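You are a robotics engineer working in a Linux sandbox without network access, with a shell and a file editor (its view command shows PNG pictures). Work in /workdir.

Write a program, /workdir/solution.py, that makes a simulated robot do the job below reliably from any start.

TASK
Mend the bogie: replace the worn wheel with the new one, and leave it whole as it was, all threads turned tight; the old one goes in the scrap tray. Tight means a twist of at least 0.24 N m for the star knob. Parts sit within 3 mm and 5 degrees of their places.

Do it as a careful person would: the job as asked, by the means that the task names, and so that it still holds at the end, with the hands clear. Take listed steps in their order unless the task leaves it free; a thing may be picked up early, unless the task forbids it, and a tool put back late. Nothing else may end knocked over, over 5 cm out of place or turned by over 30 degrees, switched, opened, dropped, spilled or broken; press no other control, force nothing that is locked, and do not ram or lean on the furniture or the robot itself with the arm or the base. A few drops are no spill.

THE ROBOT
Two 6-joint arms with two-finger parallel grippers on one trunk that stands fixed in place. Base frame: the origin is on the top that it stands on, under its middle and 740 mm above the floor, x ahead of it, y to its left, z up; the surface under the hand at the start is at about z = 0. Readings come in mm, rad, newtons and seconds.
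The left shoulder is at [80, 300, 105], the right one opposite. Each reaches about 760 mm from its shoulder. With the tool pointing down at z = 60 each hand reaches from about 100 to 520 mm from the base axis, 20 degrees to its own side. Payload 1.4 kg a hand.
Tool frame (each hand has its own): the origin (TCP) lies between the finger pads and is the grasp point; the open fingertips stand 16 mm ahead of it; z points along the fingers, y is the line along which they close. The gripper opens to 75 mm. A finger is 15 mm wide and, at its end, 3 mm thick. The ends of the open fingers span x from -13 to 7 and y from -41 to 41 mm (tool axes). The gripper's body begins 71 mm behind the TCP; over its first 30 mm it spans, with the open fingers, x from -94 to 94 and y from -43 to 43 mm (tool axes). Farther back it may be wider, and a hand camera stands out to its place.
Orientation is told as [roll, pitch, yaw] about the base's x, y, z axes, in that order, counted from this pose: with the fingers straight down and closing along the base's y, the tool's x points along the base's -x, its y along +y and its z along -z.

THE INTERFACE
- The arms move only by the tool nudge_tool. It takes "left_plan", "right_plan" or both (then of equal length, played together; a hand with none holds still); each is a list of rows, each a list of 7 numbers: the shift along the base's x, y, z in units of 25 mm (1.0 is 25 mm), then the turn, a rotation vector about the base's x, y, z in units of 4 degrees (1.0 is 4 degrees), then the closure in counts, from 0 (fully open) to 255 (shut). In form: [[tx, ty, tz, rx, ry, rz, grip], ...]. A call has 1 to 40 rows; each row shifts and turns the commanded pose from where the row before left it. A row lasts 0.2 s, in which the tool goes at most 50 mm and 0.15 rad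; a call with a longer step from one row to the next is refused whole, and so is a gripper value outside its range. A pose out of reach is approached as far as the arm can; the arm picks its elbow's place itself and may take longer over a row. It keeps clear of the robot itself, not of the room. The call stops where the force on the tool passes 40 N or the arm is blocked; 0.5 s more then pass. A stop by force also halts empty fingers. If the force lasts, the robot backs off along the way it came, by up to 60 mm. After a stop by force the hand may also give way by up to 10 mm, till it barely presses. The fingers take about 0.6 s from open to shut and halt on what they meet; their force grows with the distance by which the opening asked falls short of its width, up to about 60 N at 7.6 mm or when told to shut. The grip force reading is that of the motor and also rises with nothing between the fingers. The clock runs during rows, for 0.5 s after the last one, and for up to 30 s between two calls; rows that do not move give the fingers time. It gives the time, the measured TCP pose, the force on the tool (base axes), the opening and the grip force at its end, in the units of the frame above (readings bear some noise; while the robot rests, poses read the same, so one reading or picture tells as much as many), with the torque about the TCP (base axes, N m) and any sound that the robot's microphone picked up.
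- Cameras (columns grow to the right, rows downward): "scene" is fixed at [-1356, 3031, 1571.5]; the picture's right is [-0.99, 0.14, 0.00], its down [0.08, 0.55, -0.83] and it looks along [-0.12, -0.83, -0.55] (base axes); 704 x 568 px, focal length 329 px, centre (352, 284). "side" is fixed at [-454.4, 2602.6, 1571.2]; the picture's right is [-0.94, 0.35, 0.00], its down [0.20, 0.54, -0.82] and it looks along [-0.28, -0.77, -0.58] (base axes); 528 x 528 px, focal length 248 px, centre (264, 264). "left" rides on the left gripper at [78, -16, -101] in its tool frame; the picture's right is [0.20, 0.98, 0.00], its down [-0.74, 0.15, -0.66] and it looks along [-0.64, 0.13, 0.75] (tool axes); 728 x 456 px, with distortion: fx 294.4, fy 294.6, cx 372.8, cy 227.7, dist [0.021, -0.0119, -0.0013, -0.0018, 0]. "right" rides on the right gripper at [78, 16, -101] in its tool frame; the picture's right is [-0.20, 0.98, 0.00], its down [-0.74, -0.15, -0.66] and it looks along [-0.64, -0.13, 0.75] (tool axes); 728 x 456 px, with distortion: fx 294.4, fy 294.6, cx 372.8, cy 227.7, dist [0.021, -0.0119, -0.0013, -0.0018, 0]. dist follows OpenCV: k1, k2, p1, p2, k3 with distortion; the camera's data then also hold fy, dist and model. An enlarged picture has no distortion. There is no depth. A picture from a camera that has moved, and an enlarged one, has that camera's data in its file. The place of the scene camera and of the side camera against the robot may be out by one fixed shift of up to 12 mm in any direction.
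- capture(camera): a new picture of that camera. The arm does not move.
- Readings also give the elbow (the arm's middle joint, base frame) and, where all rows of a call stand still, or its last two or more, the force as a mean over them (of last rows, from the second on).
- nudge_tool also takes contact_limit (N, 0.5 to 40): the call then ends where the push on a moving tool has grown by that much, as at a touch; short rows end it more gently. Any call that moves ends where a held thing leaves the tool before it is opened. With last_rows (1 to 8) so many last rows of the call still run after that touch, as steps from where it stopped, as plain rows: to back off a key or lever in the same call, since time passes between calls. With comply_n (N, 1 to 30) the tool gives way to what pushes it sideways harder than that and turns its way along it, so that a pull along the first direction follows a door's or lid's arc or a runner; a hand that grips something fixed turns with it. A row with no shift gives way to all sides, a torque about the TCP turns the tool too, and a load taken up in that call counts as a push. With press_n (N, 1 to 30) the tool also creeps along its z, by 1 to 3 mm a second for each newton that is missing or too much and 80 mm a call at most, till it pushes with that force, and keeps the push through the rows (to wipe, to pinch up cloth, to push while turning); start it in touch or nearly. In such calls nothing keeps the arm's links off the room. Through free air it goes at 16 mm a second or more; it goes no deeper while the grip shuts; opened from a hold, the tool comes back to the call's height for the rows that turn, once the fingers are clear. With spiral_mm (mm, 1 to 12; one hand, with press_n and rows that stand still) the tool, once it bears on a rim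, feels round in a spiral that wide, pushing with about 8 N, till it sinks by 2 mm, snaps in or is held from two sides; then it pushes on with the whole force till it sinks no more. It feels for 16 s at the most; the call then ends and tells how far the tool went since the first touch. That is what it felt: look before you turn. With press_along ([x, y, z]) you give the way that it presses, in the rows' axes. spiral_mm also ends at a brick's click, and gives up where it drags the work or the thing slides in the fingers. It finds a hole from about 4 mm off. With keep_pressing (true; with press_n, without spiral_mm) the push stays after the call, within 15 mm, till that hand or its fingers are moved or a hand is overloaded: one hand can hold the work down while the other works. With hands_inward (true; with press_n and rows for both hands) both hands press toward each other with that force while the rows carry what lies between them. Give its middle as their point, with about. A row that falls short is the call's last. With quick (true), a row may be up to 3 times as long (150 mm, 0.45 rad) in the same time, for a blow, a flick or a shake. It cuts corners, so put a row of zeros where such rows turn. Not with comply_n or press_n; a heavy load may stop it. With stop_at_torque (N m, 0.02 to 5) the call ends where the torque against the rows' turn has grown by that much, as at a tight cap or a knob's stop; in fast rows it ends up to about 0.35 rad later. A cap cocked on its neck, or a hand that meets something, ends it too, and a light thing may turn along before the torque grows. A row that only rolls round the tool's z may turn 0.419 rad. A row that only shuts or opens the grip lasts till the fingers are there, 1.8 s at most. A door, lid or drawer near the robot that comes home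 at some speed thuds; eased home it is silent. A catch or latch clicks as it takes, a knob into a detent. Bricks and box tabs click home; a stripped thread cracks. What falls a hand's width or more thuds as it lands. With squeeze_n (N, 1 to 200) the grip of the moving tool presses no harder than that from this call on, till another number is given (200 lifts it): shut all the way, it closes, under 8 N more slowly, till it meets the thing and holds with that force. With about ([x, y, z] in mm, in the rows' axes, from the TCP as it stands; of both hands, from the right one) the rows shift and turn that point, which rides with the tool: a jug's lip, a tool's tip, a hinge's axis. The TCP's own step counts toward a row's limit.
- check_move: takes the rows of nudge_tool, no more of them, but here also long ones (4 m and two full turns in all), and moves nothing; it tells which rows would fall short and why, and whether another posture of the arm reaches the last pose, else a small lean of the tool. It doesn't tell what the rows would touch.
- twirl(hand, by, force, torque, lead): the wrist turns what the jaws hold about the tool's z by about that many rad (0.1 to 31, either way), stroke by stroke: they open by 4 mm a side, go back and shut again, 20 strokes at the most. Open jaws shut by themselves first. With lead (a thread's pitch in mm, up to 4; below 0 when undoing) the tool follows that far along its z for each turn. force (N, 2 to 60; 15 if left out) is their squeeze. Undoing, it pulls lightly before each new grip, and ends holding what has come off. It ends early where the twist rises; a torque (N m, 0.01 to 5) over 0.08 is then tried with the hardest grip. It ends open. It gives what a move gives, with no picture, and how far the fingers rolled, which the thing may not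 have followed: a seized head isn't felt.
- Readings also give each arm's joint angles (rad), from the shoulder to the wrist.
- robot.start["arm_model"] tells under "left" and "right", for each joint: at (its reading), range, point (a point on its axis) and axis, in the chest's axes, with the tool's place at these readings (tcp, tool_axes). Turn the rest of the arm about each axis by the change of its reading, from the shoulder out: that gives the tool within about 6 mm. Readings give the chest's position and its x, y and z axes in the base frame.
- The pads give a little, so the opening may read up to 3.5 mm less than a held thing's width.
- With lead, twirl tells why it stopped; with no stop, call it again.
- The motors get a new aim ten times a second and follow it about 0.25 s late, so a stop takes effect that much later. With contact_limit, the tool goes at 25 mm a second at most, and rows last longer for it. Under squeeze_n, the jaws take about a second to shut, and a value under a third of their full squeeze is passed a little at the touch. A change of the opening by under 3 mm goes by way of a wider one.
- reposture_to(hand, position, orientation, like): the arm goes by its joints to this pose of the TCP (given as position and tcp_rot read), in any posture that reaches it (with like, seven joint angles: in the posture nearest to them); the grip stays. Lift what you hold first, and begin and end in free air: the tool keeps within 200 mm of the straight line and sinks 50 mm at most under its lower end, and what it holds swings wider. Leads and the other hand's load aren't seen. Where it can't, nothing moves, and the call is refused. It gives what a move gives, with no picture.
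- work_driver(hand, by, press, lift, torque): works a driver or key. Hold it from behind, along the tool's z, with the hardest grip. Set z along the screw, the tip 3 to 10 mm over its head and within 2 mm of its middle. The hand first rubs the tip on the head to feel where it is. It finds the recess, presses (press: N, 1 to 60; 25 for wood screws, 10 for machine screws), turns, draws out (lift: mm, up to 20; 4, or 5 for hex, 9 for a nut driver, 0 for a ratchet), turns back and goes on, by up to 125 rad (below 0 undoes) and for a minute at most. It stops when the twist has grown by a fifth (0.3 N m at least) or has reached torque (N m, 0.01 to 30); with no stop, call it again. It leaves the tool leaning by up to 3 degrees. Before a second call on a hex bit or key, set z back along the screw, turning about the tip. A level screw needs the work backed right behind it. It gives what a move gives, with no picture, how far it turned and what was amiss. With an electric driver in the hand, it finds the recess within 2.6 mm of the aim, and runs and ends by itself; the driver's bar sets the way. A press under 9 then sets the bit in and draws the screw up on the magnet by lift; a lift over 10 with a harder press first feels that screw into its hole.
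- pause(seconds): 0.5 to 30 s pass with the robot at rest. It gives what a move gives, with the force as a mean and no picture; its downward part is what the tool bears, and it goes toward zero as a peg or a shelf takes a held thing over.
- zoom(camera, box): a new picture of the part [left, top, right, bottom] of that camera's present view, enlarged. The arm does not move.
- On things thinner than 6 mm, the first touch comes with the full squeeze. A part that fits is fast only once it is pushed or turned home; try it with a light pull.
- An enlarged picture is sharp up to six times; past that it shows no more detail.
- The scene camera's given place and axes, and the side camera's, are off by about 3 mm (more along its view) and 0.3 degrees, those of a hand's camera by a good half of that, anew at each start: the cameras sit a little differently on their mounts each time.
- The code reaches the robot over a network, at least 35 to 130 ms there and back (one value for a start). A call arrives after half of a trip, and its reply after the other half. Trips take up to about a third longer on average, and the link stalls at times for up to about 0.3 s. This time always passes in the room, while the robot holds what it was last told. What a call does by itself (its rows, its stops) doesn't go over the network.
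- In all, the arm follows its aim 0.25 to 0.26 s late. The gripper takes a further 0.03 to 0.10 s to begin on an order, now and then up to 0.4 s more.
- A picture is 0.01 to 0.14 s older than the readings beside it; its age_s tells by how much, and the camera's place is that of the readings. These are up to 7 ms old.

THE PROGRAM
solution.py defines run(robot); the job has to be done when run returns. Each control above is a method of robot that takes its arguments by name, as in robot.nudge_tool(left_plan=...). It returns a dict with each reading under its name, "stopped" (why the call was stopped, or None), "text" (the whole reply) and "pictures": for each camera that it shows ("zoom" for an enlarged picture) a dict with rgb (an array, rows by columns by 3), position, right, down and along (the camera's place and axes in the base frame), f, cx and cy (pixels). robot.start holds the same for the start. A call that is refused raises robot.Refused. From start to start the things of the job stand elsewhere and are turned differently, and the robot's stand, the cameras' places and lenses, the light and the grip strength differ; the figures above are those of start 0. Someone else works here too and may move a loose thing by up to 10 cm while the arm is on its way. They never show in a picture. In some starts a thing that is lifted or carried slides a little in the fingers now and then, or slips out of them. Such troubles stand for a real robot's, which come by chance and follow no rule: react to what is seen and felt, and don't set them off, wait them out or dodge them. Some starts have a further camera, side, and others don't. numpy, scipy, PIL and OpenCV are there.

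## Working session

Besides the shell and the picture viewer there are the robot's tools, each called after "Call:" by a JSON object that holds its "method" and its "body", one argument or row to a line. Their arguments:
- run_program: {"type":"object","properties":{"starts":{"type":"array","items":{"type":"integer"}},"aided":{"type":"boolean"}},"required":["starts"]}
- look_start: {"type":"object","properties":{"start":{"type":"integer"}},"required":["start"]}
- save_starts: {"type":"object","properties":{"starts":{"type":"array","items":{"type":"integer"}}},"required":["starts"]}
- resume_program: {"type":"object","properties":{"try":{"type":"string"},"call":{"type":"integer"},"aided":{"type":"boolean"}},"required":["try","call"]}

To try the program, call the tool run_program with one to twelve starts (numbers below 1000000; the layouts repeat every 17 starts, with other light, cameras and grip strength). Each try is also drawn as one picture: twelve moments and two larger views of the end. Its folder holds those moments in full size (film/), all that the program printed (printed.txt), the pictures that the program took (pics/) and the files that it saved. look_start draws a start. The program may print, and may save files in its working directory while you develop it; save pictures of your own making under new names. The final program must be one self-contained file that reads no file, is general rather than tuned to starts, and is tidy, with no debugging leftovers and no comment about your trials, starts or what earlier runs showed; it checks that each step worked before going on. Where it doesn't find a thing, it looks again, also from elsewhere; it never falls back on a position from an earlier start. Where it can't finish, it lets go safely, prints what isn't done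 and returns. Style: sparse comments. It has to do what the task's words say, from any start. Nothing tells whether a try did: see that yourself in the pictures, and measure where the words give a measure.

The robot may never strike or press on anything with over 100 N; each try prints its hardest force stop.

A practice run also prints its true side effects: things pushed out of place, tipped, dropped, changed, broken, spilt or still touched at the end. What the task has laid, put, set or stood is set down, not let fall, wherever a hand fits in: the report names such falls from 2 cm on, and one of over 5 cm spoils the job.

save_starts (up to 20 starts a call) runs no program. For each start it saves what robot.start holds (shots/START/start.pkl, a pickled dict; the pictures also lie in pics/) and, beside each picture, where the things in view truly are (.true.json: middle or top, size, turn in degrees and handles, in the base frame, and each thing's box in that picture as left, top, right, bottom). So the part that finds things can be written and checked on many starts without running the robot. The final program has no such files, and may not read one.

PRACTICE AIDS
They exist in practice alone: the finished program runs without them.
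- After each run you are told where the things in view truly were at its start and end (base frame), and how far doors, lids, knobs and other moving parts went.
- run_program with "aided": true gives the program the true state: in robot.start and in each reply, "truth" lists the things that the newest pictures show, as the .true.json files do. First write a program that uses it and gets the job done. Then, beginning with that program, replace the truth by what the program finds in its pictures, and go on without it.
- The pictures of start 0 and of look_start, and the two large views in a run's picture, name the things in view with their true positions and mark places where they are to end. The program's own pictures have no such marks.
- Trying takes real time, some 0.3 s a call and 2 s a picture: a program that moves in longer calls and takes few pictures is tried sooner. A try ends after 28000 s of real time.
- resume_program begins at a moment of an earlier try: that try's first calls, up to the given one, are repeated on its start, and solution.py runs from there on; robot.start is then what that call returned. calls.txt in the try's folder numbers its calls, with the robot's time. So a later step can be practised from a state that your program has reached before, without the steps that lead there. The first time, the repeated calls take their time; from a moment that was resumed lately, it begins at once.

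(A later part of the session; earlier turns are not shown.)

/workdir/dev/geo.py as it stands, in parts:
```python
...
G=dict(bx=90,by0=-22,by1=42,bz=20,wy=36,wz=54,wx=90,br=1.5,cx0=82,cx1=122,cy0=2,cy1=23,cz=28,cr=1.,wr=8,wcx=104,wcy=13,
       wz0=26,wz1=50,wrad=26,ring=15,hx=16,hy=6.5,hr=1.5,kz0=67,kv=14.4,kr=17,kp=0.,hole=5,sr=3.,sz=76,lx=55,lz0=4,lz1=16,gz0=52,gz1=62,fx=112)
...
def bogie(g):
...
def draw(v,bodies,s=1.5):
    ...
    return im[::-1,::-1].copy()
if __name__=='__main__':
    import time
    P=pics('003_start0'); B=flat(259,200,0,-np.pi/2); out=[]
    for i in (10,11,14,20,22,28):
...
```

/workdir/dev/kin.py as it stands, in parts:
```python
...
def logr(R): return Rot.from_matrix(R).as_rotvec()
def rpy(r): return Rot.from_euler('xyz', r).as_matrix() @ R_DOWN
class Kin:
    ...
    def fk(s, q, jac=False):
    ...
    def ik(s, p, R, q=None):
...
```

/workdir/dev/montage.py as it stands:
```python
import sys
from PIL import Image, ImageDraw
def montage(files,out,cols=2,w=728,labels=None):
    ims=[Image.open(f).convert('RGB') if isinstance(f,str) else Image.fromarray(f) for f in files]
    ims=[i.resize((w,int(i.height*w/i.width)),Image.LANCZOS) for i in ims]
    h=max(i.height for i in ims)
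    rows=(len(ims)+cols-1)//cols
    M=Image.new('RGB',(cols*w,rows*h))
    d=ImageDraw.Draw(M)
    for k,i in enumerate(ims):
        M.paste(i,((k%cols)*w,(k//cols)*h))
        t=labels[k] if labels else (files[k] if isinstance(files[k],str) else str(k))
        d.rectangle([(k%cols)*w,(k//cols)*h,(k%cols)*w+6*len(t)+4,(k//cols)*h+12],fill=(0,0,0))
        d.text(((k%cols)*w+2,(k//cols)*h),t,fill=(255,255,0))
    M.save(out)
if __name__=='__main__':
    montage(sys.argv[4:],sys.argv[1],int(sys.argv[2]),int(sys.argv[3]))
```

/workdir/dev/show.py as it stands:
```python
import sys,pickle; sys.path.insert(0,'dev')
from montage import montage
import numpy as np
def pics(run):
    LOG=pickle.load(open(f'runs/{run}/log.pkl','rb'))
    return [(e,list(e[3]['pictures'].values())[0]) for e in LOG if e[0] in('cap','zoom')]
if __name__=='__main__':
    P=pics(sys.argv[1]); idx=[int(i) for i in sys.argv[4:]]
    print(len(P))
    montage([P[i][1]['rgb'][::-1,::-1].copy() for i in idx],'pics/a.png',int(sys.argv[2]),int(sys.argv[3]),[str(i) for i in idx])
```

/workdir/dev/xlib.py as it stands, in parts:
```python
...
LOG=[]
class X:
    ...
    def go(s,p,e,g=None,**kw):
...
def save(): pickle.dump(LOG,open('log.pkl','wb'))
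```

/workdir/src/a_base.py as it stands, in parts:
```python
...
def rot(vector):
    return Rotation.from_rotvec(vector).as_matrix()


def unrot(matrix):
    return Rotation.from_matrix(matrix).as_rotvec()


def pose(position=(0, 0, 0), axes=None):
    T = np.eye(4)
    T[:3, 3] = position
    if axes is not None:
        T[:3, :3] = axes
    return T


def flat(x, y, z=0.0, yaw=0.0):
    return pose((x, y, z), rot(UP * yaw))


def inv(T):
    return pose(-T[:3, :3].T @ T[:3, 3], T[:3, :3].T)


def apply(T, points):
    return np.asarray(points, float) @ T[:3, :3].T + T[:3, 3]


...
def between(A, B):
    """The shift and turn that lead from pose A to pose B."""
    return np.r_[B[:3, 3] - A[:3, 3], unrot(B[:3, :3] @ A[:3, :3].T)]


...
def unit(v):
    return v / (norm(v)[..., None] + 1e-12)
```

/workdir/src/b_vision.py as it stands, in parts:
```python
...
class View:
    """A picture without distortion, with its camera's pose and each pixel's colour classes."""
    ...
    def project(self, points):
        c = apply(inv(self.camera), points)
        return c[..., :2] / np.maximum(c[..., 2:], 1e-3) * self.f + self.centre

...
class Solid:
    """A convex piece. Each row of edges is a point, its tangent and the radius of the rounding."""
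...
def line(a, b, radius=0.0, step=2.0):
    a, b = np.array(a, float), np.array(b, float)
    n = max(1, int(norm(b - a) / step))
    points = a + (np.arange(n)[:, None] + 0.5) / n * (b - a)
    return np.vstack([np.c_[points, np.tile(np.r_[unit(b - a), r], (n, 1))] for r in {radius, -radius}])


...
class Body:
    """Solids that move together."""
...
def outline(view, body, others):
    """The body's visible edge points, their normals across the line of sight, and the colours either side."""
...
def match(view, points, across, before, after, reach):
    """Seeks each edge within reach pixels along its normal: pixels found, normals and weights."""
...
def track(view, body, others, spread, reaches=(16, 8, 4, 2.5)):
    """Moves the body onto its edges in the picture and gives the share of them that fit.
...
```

View /workdir/pics/a.png

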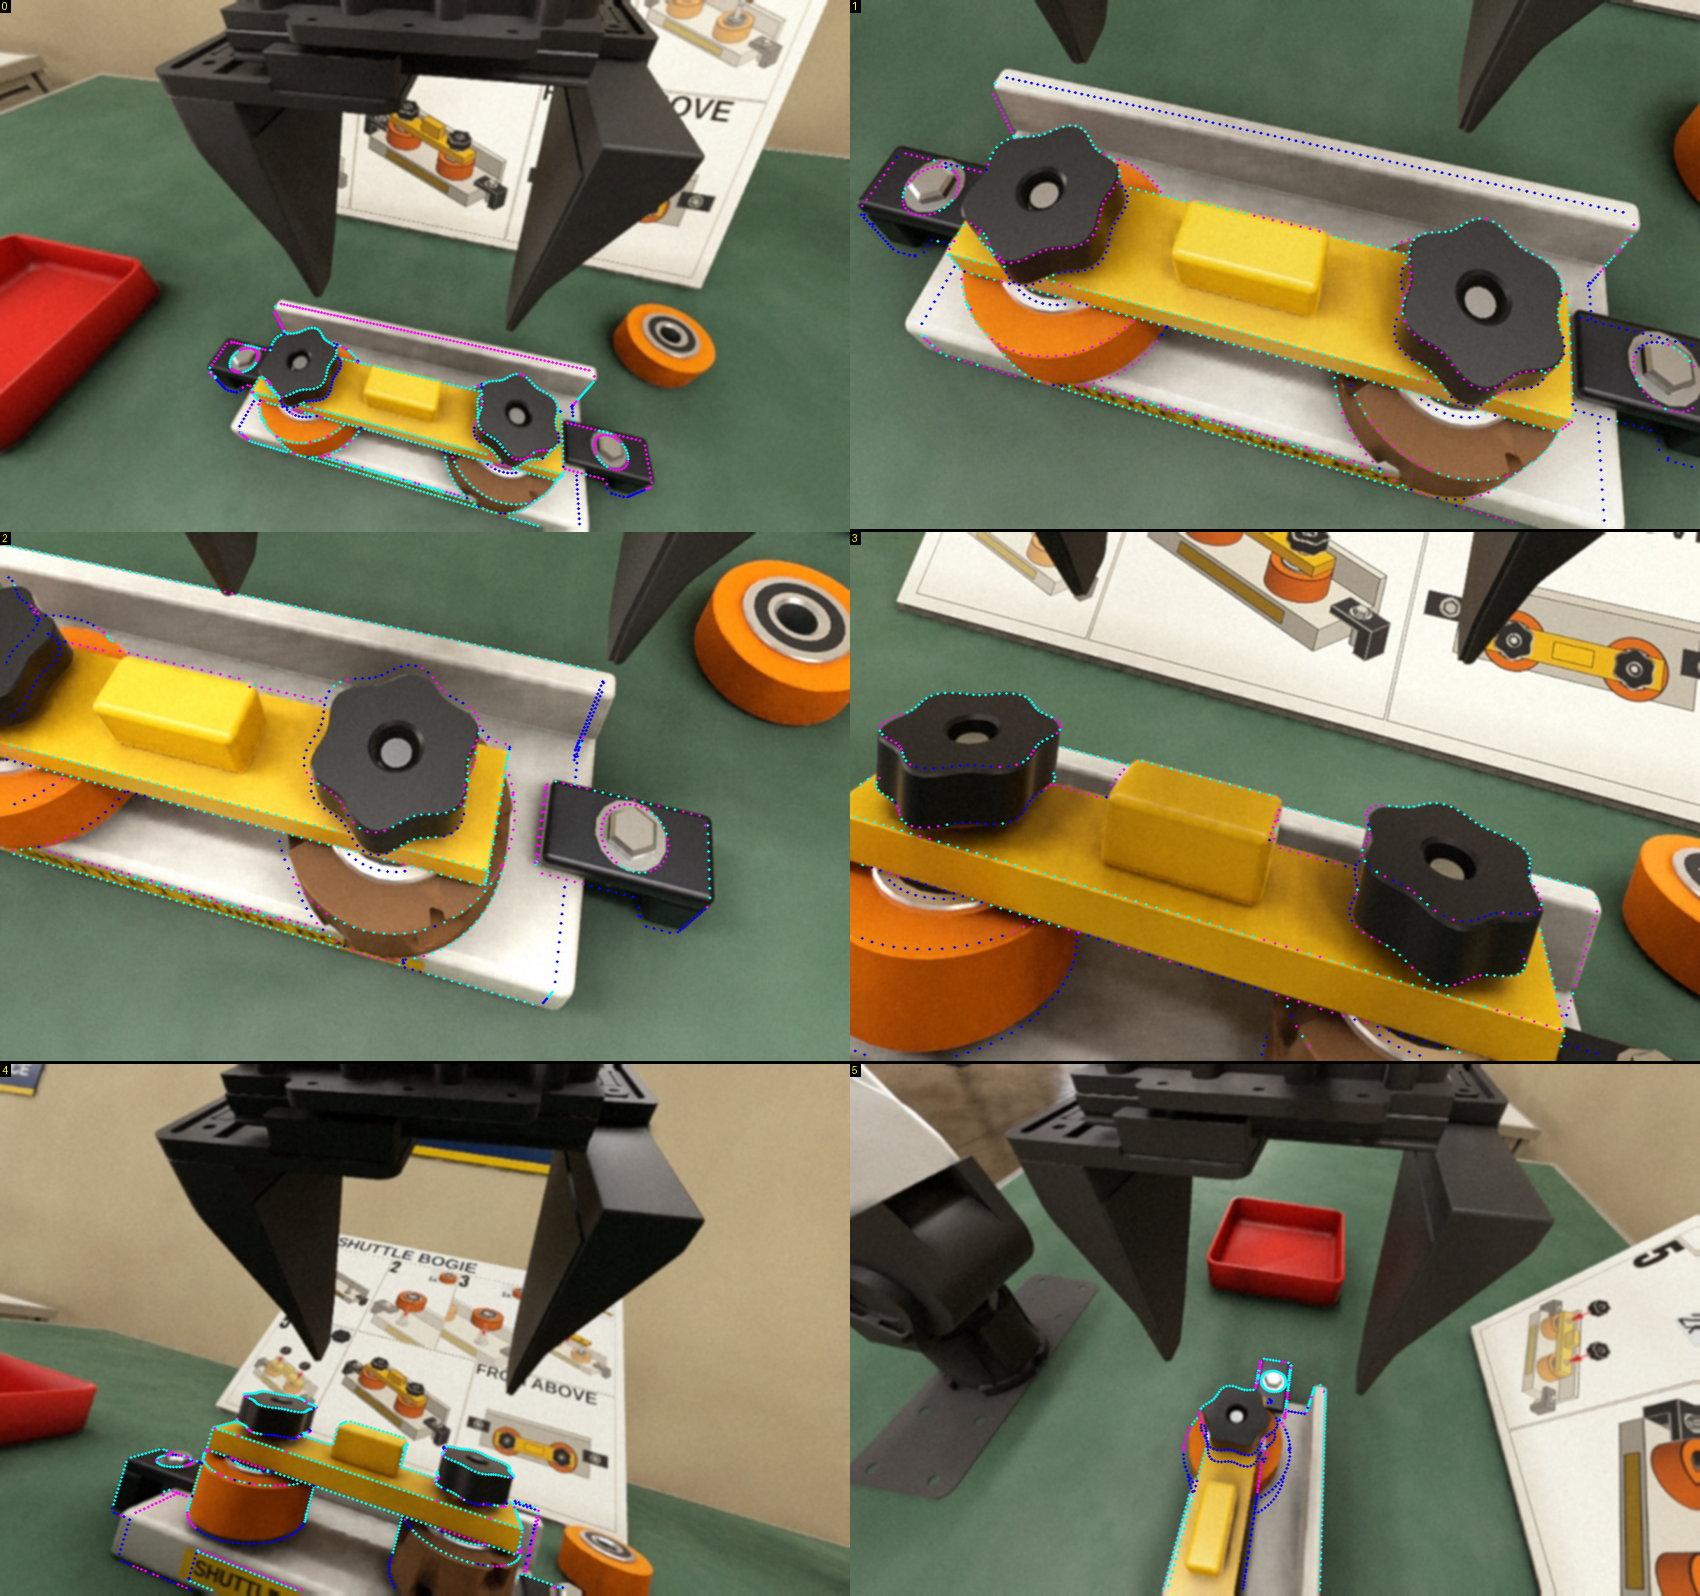

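```bash
cd /workdir; cat > dev/fitgeo.py <<'E'
from geo import *
from scipy.spatial import cKDTree
def allpts(v,E,T):
    p=apply(T,E[:,:3]); eye=v.camera[:3,3]
    return p+unit(np.cross(E[:,3:6]@T[:3,:3].T,p-eye))*E[:,6:]
def bundle(items,g,free,reaches,psig=5.):
    """items: [view, build(g), pose, spread, others]"""
    g=dict(g); g0=dict(g)
    for k in free: g[k]+=1e-2*np.random.rand()
    pri=[it[2].copy() for it in items]
    for reach in reaches:
        n=len(free); N=n+6*len(items); rows=[]
        for j,(v,build,T,spread,others) in enumerate(items):
            b=Body(build(g),T); o=outline(v,b,others)
            if len(o[0])<10: continue
            found,nrm,w=match(v,*o,reach)
            ed=lambda g:np.vstack([s.edges for s in build(g)])
            E=ed(g)
            idx=cKDTree(allpts(v,E,T)).query(o[0])[1]
            f=lambda E,T:(v.project(allpts(v,E[idx],T))*nrm).sum(1)
            f0=f(E,T); J=np.zeros((len(idx),N))
            for a,k in enumerate(free):
                E2=ed({**g,k:g[k]+1e-5})
                if E2.shape==E.shape and np.abs(E2-E).max()<1e-2: J[:,a]=(f(E2,T)-f0)/1e-5
            for a in range(6):
                d=np.zeros(6); d[a]=1e-5; J[:,n+6*j+a]=(f(E,T@pose(d[:3],rot(d[3:])))-f0)/1e-5
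            rows.append((J,(found*nrm).sum(1)-f0,w))
        J,r,w=(np.concatenate(x) for x in zip(*rows))
        S=np.r_[np.full(n,psig),np.concatenate([it[3] for it in items])]**-2.
        off=np.r_[[g[k]-g0[k] for k in free],np.concatenate([between(np.eye(4),inv(p)@it[2]) for p,it in zip(pri,items)])]
        x=np.zeros(N)
        for sc in np.geomspace(reach,max(.7,reach/3),5):
            ww=w/(1+((r-J@x)/sc)**2)
            H=J.T@(J*ww[:,None])+np.diag(S)
            x=np.linalg.solve(H,J.T@(ww*r)-S*off)
        for a,k in enumerate(free): g[k]+=x[a]
        for j,it in enumerate(items): d=x[n+6*j:n+6*j+6]; it[2]=it[2]@pose(d[:3],rot(d[3:]))
        e=r-J@x
        print(reach,'inl',np.mean((abs(e)<1.2)&(w>.1)).round(3),'med',np.median(abs(e[w>.1])).round(3),flush=True)
    sd=np.sqrt(np.diag(np.linalg.inv(H)))
    print(' '.join(f'{k}={g[k]:.2f}({sd[a]:.2f})' for a,k in enumerate(free)))
    return g
if __name__=='__main__':
    P=pics('003_start0'); B=flat(259,200,0,-np.pi/2); items=[]
    G.update(bx=95,wx=95,by1=45,wy=38,wz=50,ring=17,by0=-22,cx0=85,cx1=125,wcx=106,fx=115,kv=14.8)
    ids=[]
    for i in list(range(10,49)):
        if i%3==0: continue
        v=View(P[i][1]); b=Body(bogie(G),B); k=v.f/294
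        sh=track(v,b,[],[20,20,20,.1,.1,.1],(40*k,25*k,16*k,16,8,8))
        print(i,round(sh,2),end='; ')
        if sh>.4: items.append([v,bogie,b.pose,[20,20,20,.1,.1,.1],[]]); ids.append(i)
    free=[k for k in G if k not in('gz0','gz1','hole','sr','sz','wy','wrad')]
    g=bundle(items,G,free,[16,12,8,8,6,3.5,3.5,2.5])
    pickle.dump((g,ids,[it[2] for it in items]),open('dev/g.pkl','wb'))
    out=[]
    for i,it in zip(ids,items):
        b=Body(bogie(g),it[2]); sh=track(it[0],b,[],it[3],(3,2.5))
        print(i,round(sh,2),between(B,b.pose)*[1,1,1,57.3,57.3,57.3])
        if i in(11,14,23,26): out.append(draw(it[0],[b]))
    montage(out,'pics/a.png',2,850)
E
cd /workdir; time python3 dev/fitgeo.py
```

```text
10 0.72; 11 0.58; 13 0.81; 14 0.65; 16 0.69; 17 0.56; 19 0.76; 20 0.68; 22 0.68; 23 0.69; 25 0.78; 26 0.61; 28 0.7; 29 0.6; 31 0.62; 32 0.46; 34 0.74; 35 0.54; 37 0.68; 38 0.66; 40 0.7; 41 0.66; 43 0.7; 44 0.66; 46 0.81; 47 0.62; 16 inl 0.602 med 0.537
12 inl 0.635 med 0.432
8 inl 0.656 med 0.386
8 inl 0.659 med 0.382
6 inl 0.663 med 0.348
3.5 inl 0.755 med 0.312
3.5 inl 0.762 med 0.314
2.5 inl 0.769 med 0.28
bx=94.81(0.05) by0=-22.02(0.03) by1=50.22(0.04) bz=23.55(0.09) wz=48.77(0.07) wx=94.64(0.04) br=6.10(0.02) cx0=82.95(0.04) cx1=124.55(0.05) cy0=3.67(0.04) cy1=25.55(0.04) cz=27.90(0.07) cr=2.17(0.04) wr=8.73(0.02) wcx=103.70(0.04) wcy=14.68(0.04) wz0=28.06(0.07) wz1=48.62(0.03) ring=16.77(0.02) hx=15.91(0.05) hy=6.99(0.07) hr=1.83(0.16) kz0=67.47(0.03) kv=14.30(0.02) kr=16.81(0.02) kp=0.01(0.01) lx=59.79(0.08) lz0=3.14(0.15) lz1=15.52(0.08) fx=100.89(2.08)
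10 0.83 [-3.29  5.19  2.12  0.36  2.91 -2.73]
11 0.69 [-3.45  5.23  2.07  0.38  3.03 -2.72]
13 0.82 [ 0.45  6.75  2.76  0.63  2.89 -2.74]
14 0.71 [ 0.35  6.76  2.63  0.64  2.9  -2.72]
16 0.82 [-5.1   4.76  2.1   0.14  2.9  -2.55]
17 0.73 [-5.3   4.65  2.1   0.09  3.03 -2.51]
19 0.77 [-1.03 11.25 -3.14  2.62  2.88 -2.28]
20 0.67 [-1.4  11.34 -3.05  2.69  3.08 -2.21]
22 0.65 [ 3.04 15.   -4.1   4.05  2.24 -1.81]
23 0.61 [ 4.61 14.97 -3.93  4.16  1.37 -1.99]
25 0.84 [-8.46  3.69  2.03 -0.45  2.91 -2.47]
26 0.83 [-8.68  3.55  1.93 -0.44  3.04 -2.4 ]
28 0.67 [-12.18  -0.81  -0.52  -0.51   3.16  -2.41]
29 0.75 [-11.9   -0.8   -0.85  -0.71   2.78  -2.48]
31 0.63 [-8.85 -1.24 -1.13 -0.81 -2.24 -2.39]
32 0.54 [-8.34 -1.29 -1.1  -0.39 -2.33 -2.47]
34 0.83 [-3.35 -0.25  0.3  -0.37  1.96 -2.32]
35 0.74 [-3.41 -0.51  0.09 -0.41  2.02 -2.31]
37 0.86 [-2.54  1.76  3.45 -0.1   2.44 -2.69]
38 0.79 [-2.66  1.71  3.37 -0.05  2.54 -2.65]
40 0.86 [-2.54  2.02  3.46  0.05  2.46 -2.65]
41 0.82 [-2.67  1.91  3.28  0.05  2.53 -2.64]
43 0.86 [-2.36  1.65  3.45  0.02  2.44 -2.58]
44 0.82 [-2.55  1.71  3.31  0.04  2.55 -2.59]
46 0.85 [ 4.97  3.87 -0.74  1.56  1.07 -2.64]
47 0.81 [ 4.74  3.96 -0.74  1.59  1.2  -2.64]
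real	1m33.406s
user	1m32.828s
sys	0m0.987s
```

View /workdir/pics/a.png

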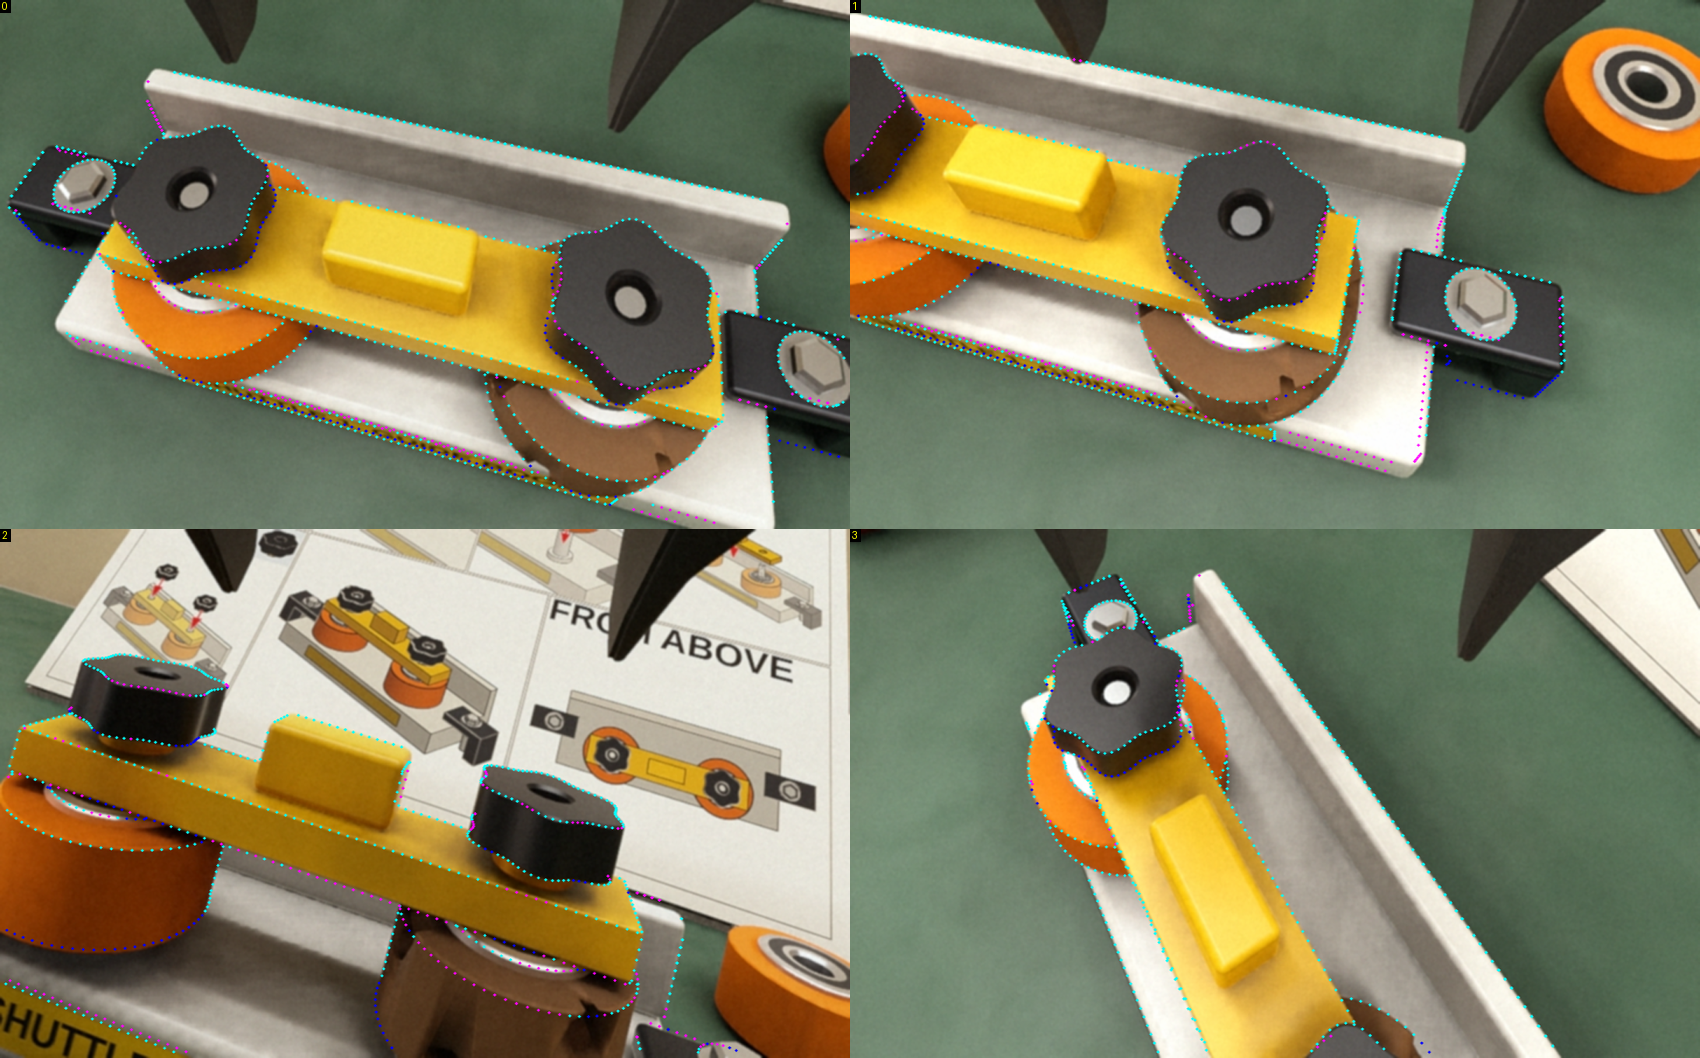

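```bash
cd /workdir; cat > dev/fitgeo2.py <<'E'
from fitgeo import *
g,ids,Ts=pickle.load(open('dev/g.pkl','rb'))
P=pics('003_start0'); B=flat(259,200,0,-np.pi/2)
g.update(br=1.5,cr=1.5,hr=1.5,wy=44,wz=46,bz=20,fx=115)
items=[[View(P[i][1]),bogie,T,[20,20,20,.1,.1,.1],[]] for i,T in zip(ids,Ts)]
free=[k for k in G if k not in('gz0','gz1','hole','sr','sz','wy','br','cr','hr','fx')]
g=bundle(items,g,free,[8,6,3.5,3.5,2.5])
pickle.dump((g,ids,[it[2] for it in items]),open('dev/g.pkl','wb'))
E
cat > dev/fitfing.py <<'E'
from fitgeo import *
F=dict(x0=6.,zt=15.5,t0=2.2,z1=-9.5,t1=6.3,x1=6.,z2=-50,t2=24,x2=6,xb=-5.,zb=15.5,xs=-23.,gap=-.2,xs2=-50)
def fingers(g,w):
    S=[]
    for s in(-1,1):
        y=w/2+g['gap']
        rings=[np.array([(xf,s*y,z),(xf,s*(y+t),z),(xb,s*(y+g['t0']),zb),(xb,s*y,zb)]) for xf,xb,t,z,zb in
               ((g['x0'],g['xb'],g['t0'],g['zt'],g['zb']),(g['x1'],g['xs'],g['t1'],g['z1'],g['z1']),(g['x2'],g['xs2'],g['t2'],g['z2'],g['z2']))]
        for k in(0,1):
            a,b=rings[k],rings[k+1]
            E=[line(a[i],b[i],0,1.0) for i in ((0,1,3) if k==0 else (0,1))]
            if k==0: E+=[line(a[i],a[i-1],0,.5) for i in (0,1)]
            S.append(Solid(BLACK,np.vstack([a,b]),E))
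    return S
def tool(r,h): return pose(r[h+'_position'],Rotation.from_euler('xyz',r[h+'_tcp_rot']).as_matrix()@FINGERS_DOWN)
if __name__=='__main__':
    items=[];names=[];M={'left':[],'right':[]}
    for s in list(range(16))+[19,21,29,31]:
        d=pickle.load(open(f'shots/{s}/start.pkl','rb'))
        for h in('left','right'):
            v=View(d['pictures'][h]); M[h].append(inv(tool(d,h))@v.camera); del v.tone
            items.append([v,lambda g:fingers(g,75),tool(d,h),[1,1,1,.003,.003,.003],[]]); names.append((s,h))
    for h in M: print(h,np.mean(M[h],0).round(4).tolist(), unrot(np.mean(M[h],0)[:3,:3]).round(4).tolist())
    P=pics('005_start0')
    for i in range(8,28):
        e,p=P[i]; h=e[1]; w=e[2][h+'_width']
        items.append([View(p),lambda g,w=w:fingers(g,w),tool(e[2],h),[3,3,3,.006,.006,.006],[]]); names.append((i,h,w))
    g=bundle(items,F,[k for k in F if k not in('z2','xs2')],[12,8,6,3.5,3.5,2.5],2.)
    out=[]
    for n,it in zip(names,items):
        b=Body(it[1](g),it[2]); sh=track(it[0],b,[],[1e-3]*3+[1e-5]*3,(2.5,))
        T0=it[0].camera@inv(np.mean(M[n[1]],0))
        print(n,round(sh,2),between(np.eye(4),inv(T0)@b.pose)*[1,1,1,57.3,57.3,57.3])
        if len(n)==3 and n[0] in(18,19,23,13): out.append(draw(it[0],[b]))
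    montage(out,'pics/a.png',2,700)
E
(python3 dev/fitgeo2.py > /tmp/o1 2>&1 &) ; python3 dev/fitfing.py; cat /tmp/o1
```

```text
left [[0.2025, -0.7385, -0.6431, 77.6707], [0.9793, 0.1527, 0.1331, -16.0304], [-0.0001, -0.6567, 0.7541, -100.4754], [0.0, 0.0, 0.0, 1.0]] [-0.5996, -0.4882, 1.3041]
right [[-0.2031, -0.7384, -0.643, 77.7226], [0.9792, -0.1533, -0.1332, 16.0575], [-0.0002, -0.6567, 0.7542, -100.3591], [0.0, 0.0, 0.0, 1.0]] [-0.5151, -0.6325, 1.6901]
12 inl 0.878 med 0.21
8 inl 0.912 med 0.177
6 inl 0.92 med 0.158
3.5 inl 0.928 med 0.141
3.5 inl 0.932 med 0.135
2.5 inl 0.931 med 0.128
x0=7.47(0.17) zt=12.93(0.19) t0=2.63(0.02) z1=-13.76(0.19) t1=7.11(0.03) x1=7.94(0.17) t2=21.86(0.13) x2=8.29(0.19) xb=-4.12(0.19) zb=13.01(0.19) xs=-25.12(0.22) gap=-0.82(0.03)
(0, 'left') 0.99 [-1.75  0.72 -1.07 -0.06  0.1   0.01]
(0, 'right') 0.98 [-1.24 -1.25  2.15 -0.08 -0.03  0.03]
(1, 'left') 0.92 [ 1.84 -0.82 -0.51 -0.08 -0.05  0.04]
(1, 'right') 0.96 [ 0.55  0.35  1.21 -0.04  0.02  0.04]
(2, 'left') 0.97 [-0.27  1.03 -1.82 -0.15 -0.11 -0.02]
(2, 'right') 0.93 [-1.66 -0.01  1.28  0.06  0.13 -0.1 ]
(3, 'left') 0.95 [-0.89  1.76 -1.8  -0.2  -0.07  0.14]
(3, 'right') 0.98 [ 0.93  1.74  0.24  0.2  -0.02 -0.02]
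(4, 'left') 0.98 [ 0.68 -0.63 -0.43 -0.14  0.05 -0.01]
(4, 'right') 0.99 [ 0.32 -0.03  0.88 -0.22  0.03  0.03]
(5, 'left') 0.99 [ 1.54 -2.51 -0.01 -0.08 -0.06  0.12]
(5, 'right') 0.98 [ 1.14 -0.44  0.02 -0.02 -0.16 -0.06]
(6, 'left') 0.96 [ 0.73 -1.58 -1.39  0.04  0.09 -0.02]
(6, 'right') 0.98 [ 1.86  2.56 -1.38  0.02  0.03  0.01]
(7, 'left') 0.97 [ 1.05 -0.01 -1.03  0.01  0.01 -0.02]
(7, 'right') 0.99 [ 0.63  0.46 -0.04  0.13  0.1  -0.11]
(8, 'left') 0.97 [-1.55  0.53  1.76  0.01  0.02  0.06]
(8, 'right') 0.98 [ 2.23  0.04 -1.27  0.05  0.14  0.01]
(9, 'left') 0.97 [ 1.59 -1.53 -2.    0.07  0.04 -0.08]
(9, 'right') 0.99 [ 2.45  0.37 -1.57  0.14  0.04  0.08]
(10, 'left') 0.96 [-2.88  0.85  0.34 -0.14  0.1   0.17]
(10, 'right') 0.98 [-2.18  0.37  2.66  0.01 -0.14 -0.01]
(11, 'left') 1.0 [-3.02  1.32  2.65 -0.04  0.08 -0.01]
(11, 'right') 0.97 [-0.64  1.35  0.64 -0.16 -0.09  0.03]
(12, 'left') 0.93 [-3.24 -0.17  1.83  0.    0.01 -0.03]
(12, 'right') 0.98 [-0.1   0.99 -0.58  0.07 -0.03 -0.  ]
(13, 'left') 0.89 [ 0.66 -0.95 -0.22 -0.1  -0.04  0.11]
(13, 'right') 0.98 [ 0.44 -1.15  3.07  0.09  0.09  0.01]
(14, 'left') 1.0 [-1.   -0.3   1.39 -0.07  0.01  0.11]
(14, 'right') 0.96 [ 1.3  -0.14 -1.17  0.08  0.11 -0.07]
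(15, 'left') 0.98 [-1.11 -1.33  0.76  0.02  0.06  0.05]
(15, 'right') 0.97 [ 0.8  -0.49 -0.52  0.04  0.09 -0.08]
(19, 'left') 0.98 [-2.    1.53 -0.25 -0.13 -0.05  0.03]
(19, 'right') 0.92 [ 1.39  0.7  -2.    0.08  0.05 -0.09]
(21, 'left') 1.0 [ 1.95 -1.52 -1.69 -0.1  -0.05 -0.09]
(21, 'right') 0.95 [ 0.89  0.71 -0.54  0.05 -0.04 -0.04]
(29, 'left') 0.95 [-0.28 -2.02 -0.24 -0.11  0.07  0.03]
(29, 'right') 0.98 [-1.24 -0.28  2.46  0.03 -0.12  0.  ]
(31, 'left') 0.99 [ 0.74  1.32 -0.07 -0.06  0.06 -0.07]
(31, 'right') 0.97 [-0.96 -0.79 -0.21 -0.07 -0.07  0.05]
(8, 'left', 75.0) 0.97 [-1.7   0.77 -0.93 -0.01  0.2   0.09]
(9, 'left', 75.0) 0.9 [-1.69  0.77 -0.5  -0.07  0.37  0.09]
(10, 'left', 51.0) 0.94 [-0.74  0.47 -2.53 -0.07  0.06 -0.01]
(11, 'left', 51.0) 0.89 [-0.85  0.55 -1.9  -0.07  0.18  0.05]
(12, 'left', 31.1) 0.81 [ 0.63  0.15 -4.69 -0.38 -0.16 -0.5 ]
(13, 'left', 31.1) 0.76 [ 0.33  0.27 -3.71 -0.29 -0.05 -0.33]
(14, 'left', 15.1) 0.78 [ 3.55 -0.45 -8.83 -0.5  -0.48 -0.8 ]
(15, 'left', 15.1) 0.69 [ 3.21 -0.38 -8.04 -0.44 -0.6  -0.87]
(16, 'left', 0.0) 0.99 [-1.95  0.74 -0.63 -0.12  0.01 -0.02]
(17, 'left', 0.0) 0.91 [-1.35  0.57 -1.38 -0.07  0.09 -0.03]
(18, 'right', 75.0) 0.99 [-1.26 -1.24  2.21 -0.05 -0.01  0.09]
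(19, 'right', 75.0) 0.9 [-1.28 -1.27  2.61  0.04  0.16  0.16]
(20, 'right', 51.0) 0.97 [-0.4  -1.05  0.84 -0.01 -0.12  0.01]
(21, 'right', 51.0) 0.89 [-0.48 -1.05  1.25  0.08  0.01  0.28]
(22, 'right', 31.1) 0.88 [ 0.97 -0.64 -1.41  0.28 -0.25  0.54]
(23, 'right', 31.1) 0.71 [ 0.67 -0.77 -0.59  0.3  -0.2   0.69]
(24, 'right', 15.1) 0.69 [ 4.08  0.09 -6.06  0.27 -0.64  0.41]
(25, 'right', 15.1) 0.59 [ 3.88  0.03 -5.56  0.25 -0.76  0.41]
(26, 'right', 0.0) 0.99 [-0.77 -1.01  1.35  0.02 -0.15 -0.04]
(27, 'right', 0.0) 0.93 [-0.65 -0.98  1.24  0.03 -0.19  0.01]
8 inl 0.656 med 0.359
```

View /workdir/pics/a.png

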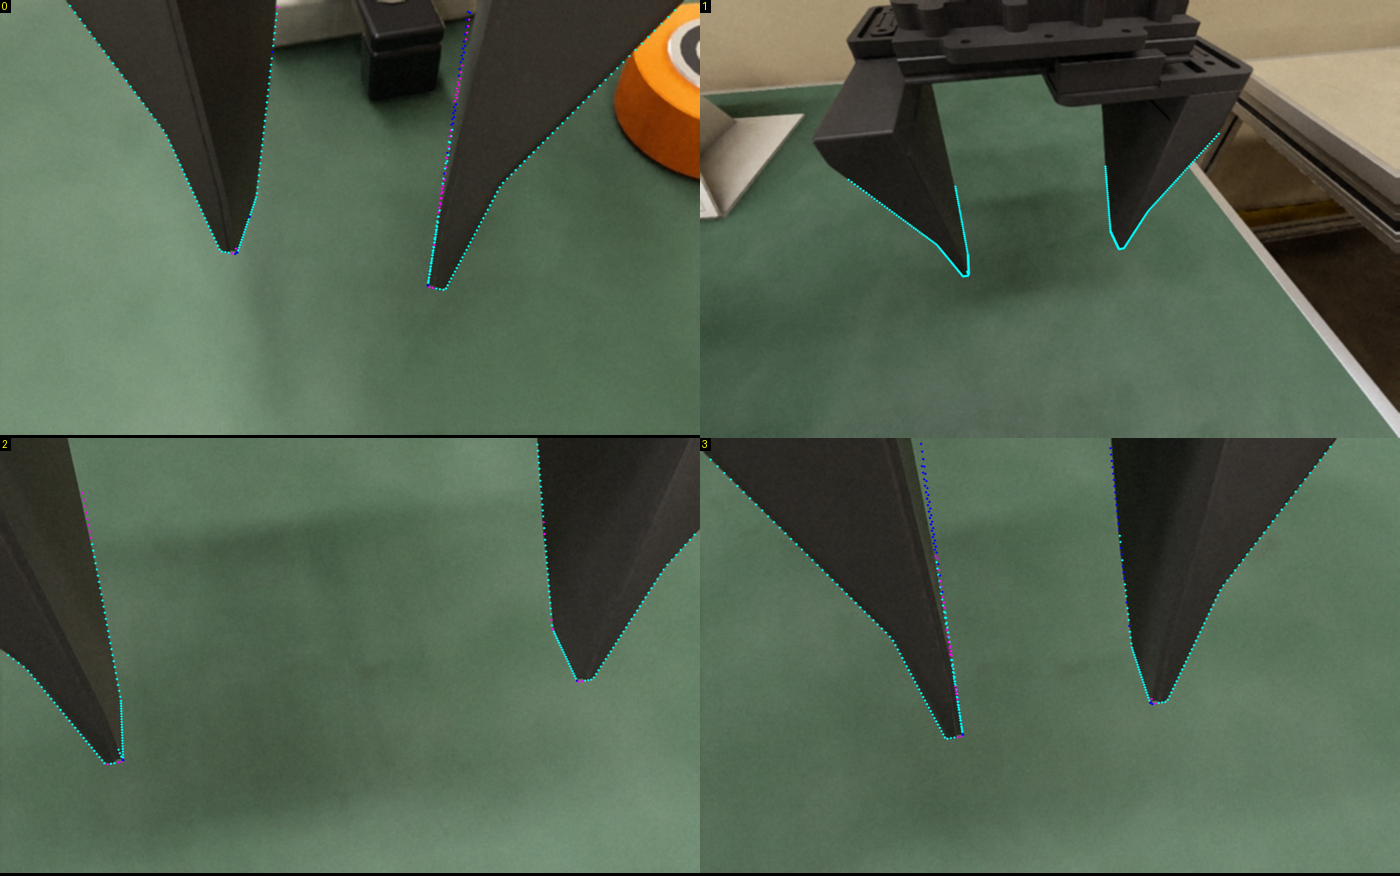

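```bash
cd /workdir; sed -i "s/gap=-.2/gap=0./; s/if k not in('z2','xs2')/if k not in('z2','xs2','gap')/; s/^        items.append(\[View(p),lambda g,w=w/        if w<1: continue\n        items.append([View(p),lambda g,w=w/; s/\[1,1,1,.003,.003,.003\]/[1.6,1.6,1.6,.003,.003,.003]/" dev/fitfing.py; python3 dev/fitfing.py > /tmp/o2; grep x0= /tmp/o2; tail -16 /tmp/o2; python3 - <<'E'
import re,numpy as np
A=np.array([[float(x) for x in re.search(r'\[(.*)\]',l).group(1).split()] for l in open('/tmp/o2') if re.match(r"\(\d+, '\w+'\)",l)])
print(A[::2].mean(0).round(2),A[1::2].mean(0).round(2),A.std(0).round(2))
E
cat /tmp/o1
```

```text
x0=5.78(0.23) zt=15.70(0.24) t0=2.77(0.02) z1=-12.03(0.26) t1=7.37(0.04) x1=6.35(0.24) t2=22.81(0.17) x2=6.76(0.26) xb=-6.07(0.25) zb=15.66(0.24) xs=-27.69(0.26)
(8, 'left', 75.0) 0.97 [-1.71  1.17 -1.1  -0.01  0.15  0.12]
(9, 'left', 75.0) 0.89 [-1.72  1.16 -0.69 -0.05  0.33  0.11]
(10, 'left', 51.0) 0.93 [-1.51  1.03 -1.5  -0.08  0.05  0.02]
(11, 'left', 51.0) 0.88 [-1.62  1.12 -0.86 -0.06  0.2   0.09]
(12, 'left', 31.1) 0.81 [-1.52  1.   -1.49 -0.31 -0.04 -0.36]
(13, 'left', 31.1) 0.76 [-1.76  1.12 -0.6  -0.2   0.14 -0.1 ]
(14, 'left', 15.1) 0.81 [-1.22  0.96 -1.8  -0.28 -0.15 -0.28]
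(15, 'left', 15.1) 0.72 [-1.32  1.   -1.29 -0.18 -0.02 -0.03]
(18, 'right', 75.0) 0.99 [-1.25 -1.62  2.12 -0.03 -0.02  0.11]
(19, 'right', 75.0) 0.89 [-1.29 -1.67  2.48  0.    0.13  0.13]
(20, 'right', 51.0) 0.97 [-1.14 -1.62  1.98 -0.01 -0.09 -0.  ]
(21, 'right', 51.0) 0.9 [-1.23 -1.62  2.39  0.08  0.02  0.23]
(22, 'right', 31.1) 0.89 [-1.18 -1.52  1.97  0.24 -0.13  0.52]
(23, 'right', 31.1) 0.7 [-1.46 -1.65  2.8   0.26 -0.02  0.59]
(24, 'right', 15.1) 0.72 [-0.58 -1.38  1.1   0.12 -0.26  0.22]
(25, 'right', 15.1) 0.58 [-0.72 -1.45  1.56  0.11 -0.23  0.15]
[-0.34  0.14 -0.32 -0.08 -0.    0.03] [ 0.39 -0.1   0.13  0.04 -0.01 -0.01] [1.55 1.14 1.46 0.1  0.07 0.07]
8 inl 0.656 med 0.359
6 inl 0.659 med 0.351
3.5 inl 0.77 med 0.34
3.5 inl 0.777 med 0.334
2.5 inl 0.783 med 0.309
bx=95.48(0.04) by0=-21.96(0.02) by1=50.09(0.04) bz=18.00(0.06) wz=45.61(0.08) wx=96.18(0.04) cx0=83.46(0.04) cx1=125.18(0.06) cy0=4.78(0.04) cy1=25.88(0.04) cz=26.39(0.07) wr=8.79(0.02) wcx=104.42(0.04) wcy=15.19(0.04) wz0=27.69(0.07) wz1=48.68(0.03) wrad=25.99(0.01) ring=16.76(0.02) hx=15.89(0.05) hy=6.88(0.03) kz0=67.63(0.03) kv=14.33(0.02) kr=16.83(0.02) kp=0.01(0.01) lx=60.06(0.08) lz0=2.48(0.14) lz1=14.93(0.07)
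```

```bash
cd /workdir
cat > dev/t7.py <<'E'
from fitfing import *
from kin import Kin
g,ids,Ts=pickle.load(open('dev/g.pkl','rb'))
P=pics('003_start0'); B=flat(259,200,0,-np.pi/2)
K=Kin(pickle.load(open('shots/0/start.pkl','rb')),'left')
M=pose([77.7,-16.04,-100.4],rot([-0.5996,-0.4882,1.3041]))
np.set_printoptions(precision=1)
for i,T in zip(ids,Ts):
    e,p=P[i]; v=View(p); r=e[2]
    cam=B@inv(T)@v.camera
    t=cam@inv(M)@pose([-1.7,1.15,-1.0])
    q=np.array(r['left_joint angles'])[[0,1,3,4,5,6]]
    T0=tool(r,'left'); q=K.ik(T0[:3,3],T0[:3,:3],q)[0]
    K.rng[3]=[-2,2]
    qt=K.ik(t[:3,3],t[:3,:3],q)[0]
    print(i,(q*1000).round(),(qt-q)*1000,between(T0,t)*[1,1,1,57.3,57.3,57.3])
E
python3 dev/t7.py
```

```text
10 [ 350.   59. 1776. 1323. 1577.  340.] [  9.2 -47.8  40.8 -41.6   8.2  57.5] [-1.2 -3.   0.2 -0.6 -2.8  2.8]
11 [ 350.   59. 1776. 1323. 1577.  340.] [  9.5 -50.6  42.8 -43.4   8.8  57.8] [-1.3 -2.9  0.3 -0.6 -2.9  2.8]
13 [ 492.  143. 1734. 1286. 1573.  484.] [ 14.  -50.   46.9 -47.2   8.8  59.9] [-2.2 -4.   0.3 -1.  -2.8  2.6]
14 [ 492.  143. 1734. 1286. 1573.  484.] [ 13.7 -51.3  48.5 -49.2   8.5  59.3] [-2.1 -4.   0.2 -1.  -2.9  2.6]
16 [ 186.   47. 1845. 1267. 1576.  203.] [  8.8 -50.4  41.3 -41.8   7.9  50.4] [-1.  -2.8  0.4 -0.1 -3.   2.4]
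17 [ 186.   47. 1845. 1267. 1576.  203.] [  9.4 -53.2  43.2 -43.5   8.6  48. ] [-1.1 -2.7  0.6 -0.1 -3.1  2.2]
19 [ 569. -483. 2258.  859. 1863.  474.] [ 23.  -48.6  16.8  -8.6  14.1  69.1] [-3.3 -4.4  5.7 -2.9 -2.2  2.4]
20 [ 569. -483. 2258.  859. 1863.  474.] [ 25.7 -50.   17.1  -8.5  18.7  72. ] [-3.4 -4.4  6.  -2.9 -2.4  2.5]
22 [ 961. -812. 2517.  789. 2247.  714.] [ 66.  -31.6  -5.1  34.7  43.9 121. ] [-6.5 -5.8  6.5 -4.5 -1.5  2. ]
23 [ 961. -812. 2517.  789. 2247.  714.] [ 66.4 -35.2  -4.   34.7  45.8 119.5] [-6.5 -5.4  6.8 -4.5 -1.6  2. ]
25 [ 154.  -41. 1858. 1318. 1587.  926.] [  9.7 -50.6  37.3 -37.   10.2  53. ] [ 0.1 -2.   1.3  0.  -3.   2.5]
26 [ 154.  -41. 1858. 1318. 1587.  926.] [ 10.3 -52.   37.9 -36.5  10.3  52.9] [-0.2 -2.1  1.4  0.  -3.   2.5]
28 [  42. -252. 2016. 1358. 1582. 1513.] [  1.9 -55.1  29.7 -30.8  10.2  48.6] [ 1.3  1.2  2.6  0.3 -3.3  2.7]
29 [  42. -252. 2016. 1358. 1582. 1513.] [  4.8 -53.1  27.8 -28.8  13.   53.7] [ 1.4  1.   2.6  0.5 -3.2  2.8]
31 [ 119.  -55. 1905. 1510. 1573. 1603.] [  2.3 -45.   31.  -36.   11.2  51.6] [ 2.3  1.3 -0.5  0.8 -3.   2.6]
32 [ 119.  -55. 1905. 1510. 1573. 1603.] [-12.1  66.1 -65.2  43.4  -1.7  35.9] [9.4 1.3 2.3 0.7 2.5 2.7]
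34 [  25. -113. 1911. 1343. 1222.   41.] [  0.3 -44.4  27.9 -28.   10.1  41.1] [-1.4 -0.2  0.9  0.5 -1.8  2.2]
35 [  25. -113. 1911. 1343. 1222.   41.] [  0.2 -46.2  28.1 -28.1  10.3  39. ] [-1.4 -0.   1.1  0.5 -1.9  2.1]
37 [ 260.  202. 1621. 1496. 1241. -544.] [  4.6 -48.3  49.2 -57.3   9.9  56. ] [-1.2 -1.3 -1.6  0.4 -2.4  2.7]
38 [ 260.  202. 1621. 1496. 1241. -544.] [  3.3 -48.8  49.9 -57.2   8.   51.2] [-1.3 -1.1 -1.6  0.2 -2.4  2.5]
40 [ 301.  206. 1617. 1511. 1255. -624.] [  6.6 -49.4  48.8 -57.7  10.2  57.1] [-1.4 -1.6 -1.3  0.3 -2.6  2.6]
41 [ 301.  206. 1617. 1511. 1255. -624.] [  5.7 -50.7  50.2 -57.7   9.2  53.2] [-1.6 -1.3 -1.3  0.2 -2.6  2.4]
43 [ 302.  207. 1617. 1514. 1257. -630.] [  5.9 -49.4  48.1 -58.2   8.9  59.3] [-1.2 -1.7 -1.1  0.3 -2.6  2.8]
44 [ 302.  207. 1617. 1514. 1257. -630.] [  4.9 -51.4  50.1 -59.8   7.2  56.8] [-1.3 -1.7 -1.2  0.1 -2.7  2.7]
46 [  618.  -266.  1998.  1150.  1308. -1039.] [ 26.5 -40.4  20.6 -29.9  18.7  77.6] [-4.3 -3.   3.8 -1.2 -1.3  2.9]
47 [  618.  -266.  1998.  1150.  1308. -1039.] [ 26.1 -43.6  23.5 -32.6  18.   74. ] [-4.3 -3.   3.8 -1.3 -1.5  2.7]
```

```bash
cd /workdir; cat > dev/x4.py <<'E'
def run(robot):
    L=X(robot); rng=np.random.default_rng(0)
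    L.go([300,290,140],[0,0,0]); L.go([259,120,140],[0,0,0]); L.go([230,20,70],[0,0,-.5])
    q0,_=L.K.ik(L.cp,L.cR)
    D=np.array([7,13,15,15,13,15])/1000
    def play(qs,**kw):
        rows=[]
        for q in qs:
            p,R=L.K.fk(q)
            rows.append([float(x) for x in np.r_[(p-L.cp)/25,np.degrees(logr(R@L.cR.T))/4,0]]); L.cp,L.cR=p,R
        t=L.r['clock']
        L.r=robot.nudge_tool(left_plan=rows,**kw); LOG.append(('go','left',L.cp,L.cR,L.r))
        L.dt=L.r['clock']-t
    def err(q):
        p,R=np.array(L.r['left_position']),rpy(L.r['left_tcp_rot'])
        return np.r_[(L.K.ik(p,R,q)[0]-q)*1000,p-L.K.fk(q)[0]]
    np.set_printoptions(precision=1)
    alt=lambda a:[x*(-1)**k for k,x in enumerate(a)]
    V={'still':[0]*10,'fast2':alt(np.linspace(2,.6,10))+[0],'fast3':alt(np.linspace(3,.6,12))+[0],'fast4':alt(np.linspace(4,.6,20))+[0],
       'slow':list(np.repeat(alt(np.linspace(1.6,.6,8)),2))+[0]}
    for name,seq in V.items():
        E=[]
        for k in range(6):
            q=q0+rng.uniform(-.05,.05,6)
            play([q+rng.choice([-1,1],6)*.03]) if 0 else None
            qa,_=L.K.ik(L.cp,L.cR,q0)
            play([qa+(q-qa)*t for t in (.25,.5,.75,1)]+[q+a*D for a in seq]); E.append(err(q))
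        print(name,L.dt); print(np.array(E))
    for n in (2,6):
        E=[]
        for k in range(8):
            qa=L.K.ik(np.array(L.r['left_position']),rpy(L.r['left_tcp_rot']),q0)[0]
            q=q0+rng.uniform(-.03,.03,6); s=np.sign(q-qa)*D
            play([qa+(q-qa)*t+s for t in np.linspace(0,1,n+1)]); E.append(err(q))
        print('ff',n,L.dt); print(np.array(E))
    save()
E
cat dev/kin.py dev/xlib.py dev/x4.py > solution.py
```

```text
(no output)
```

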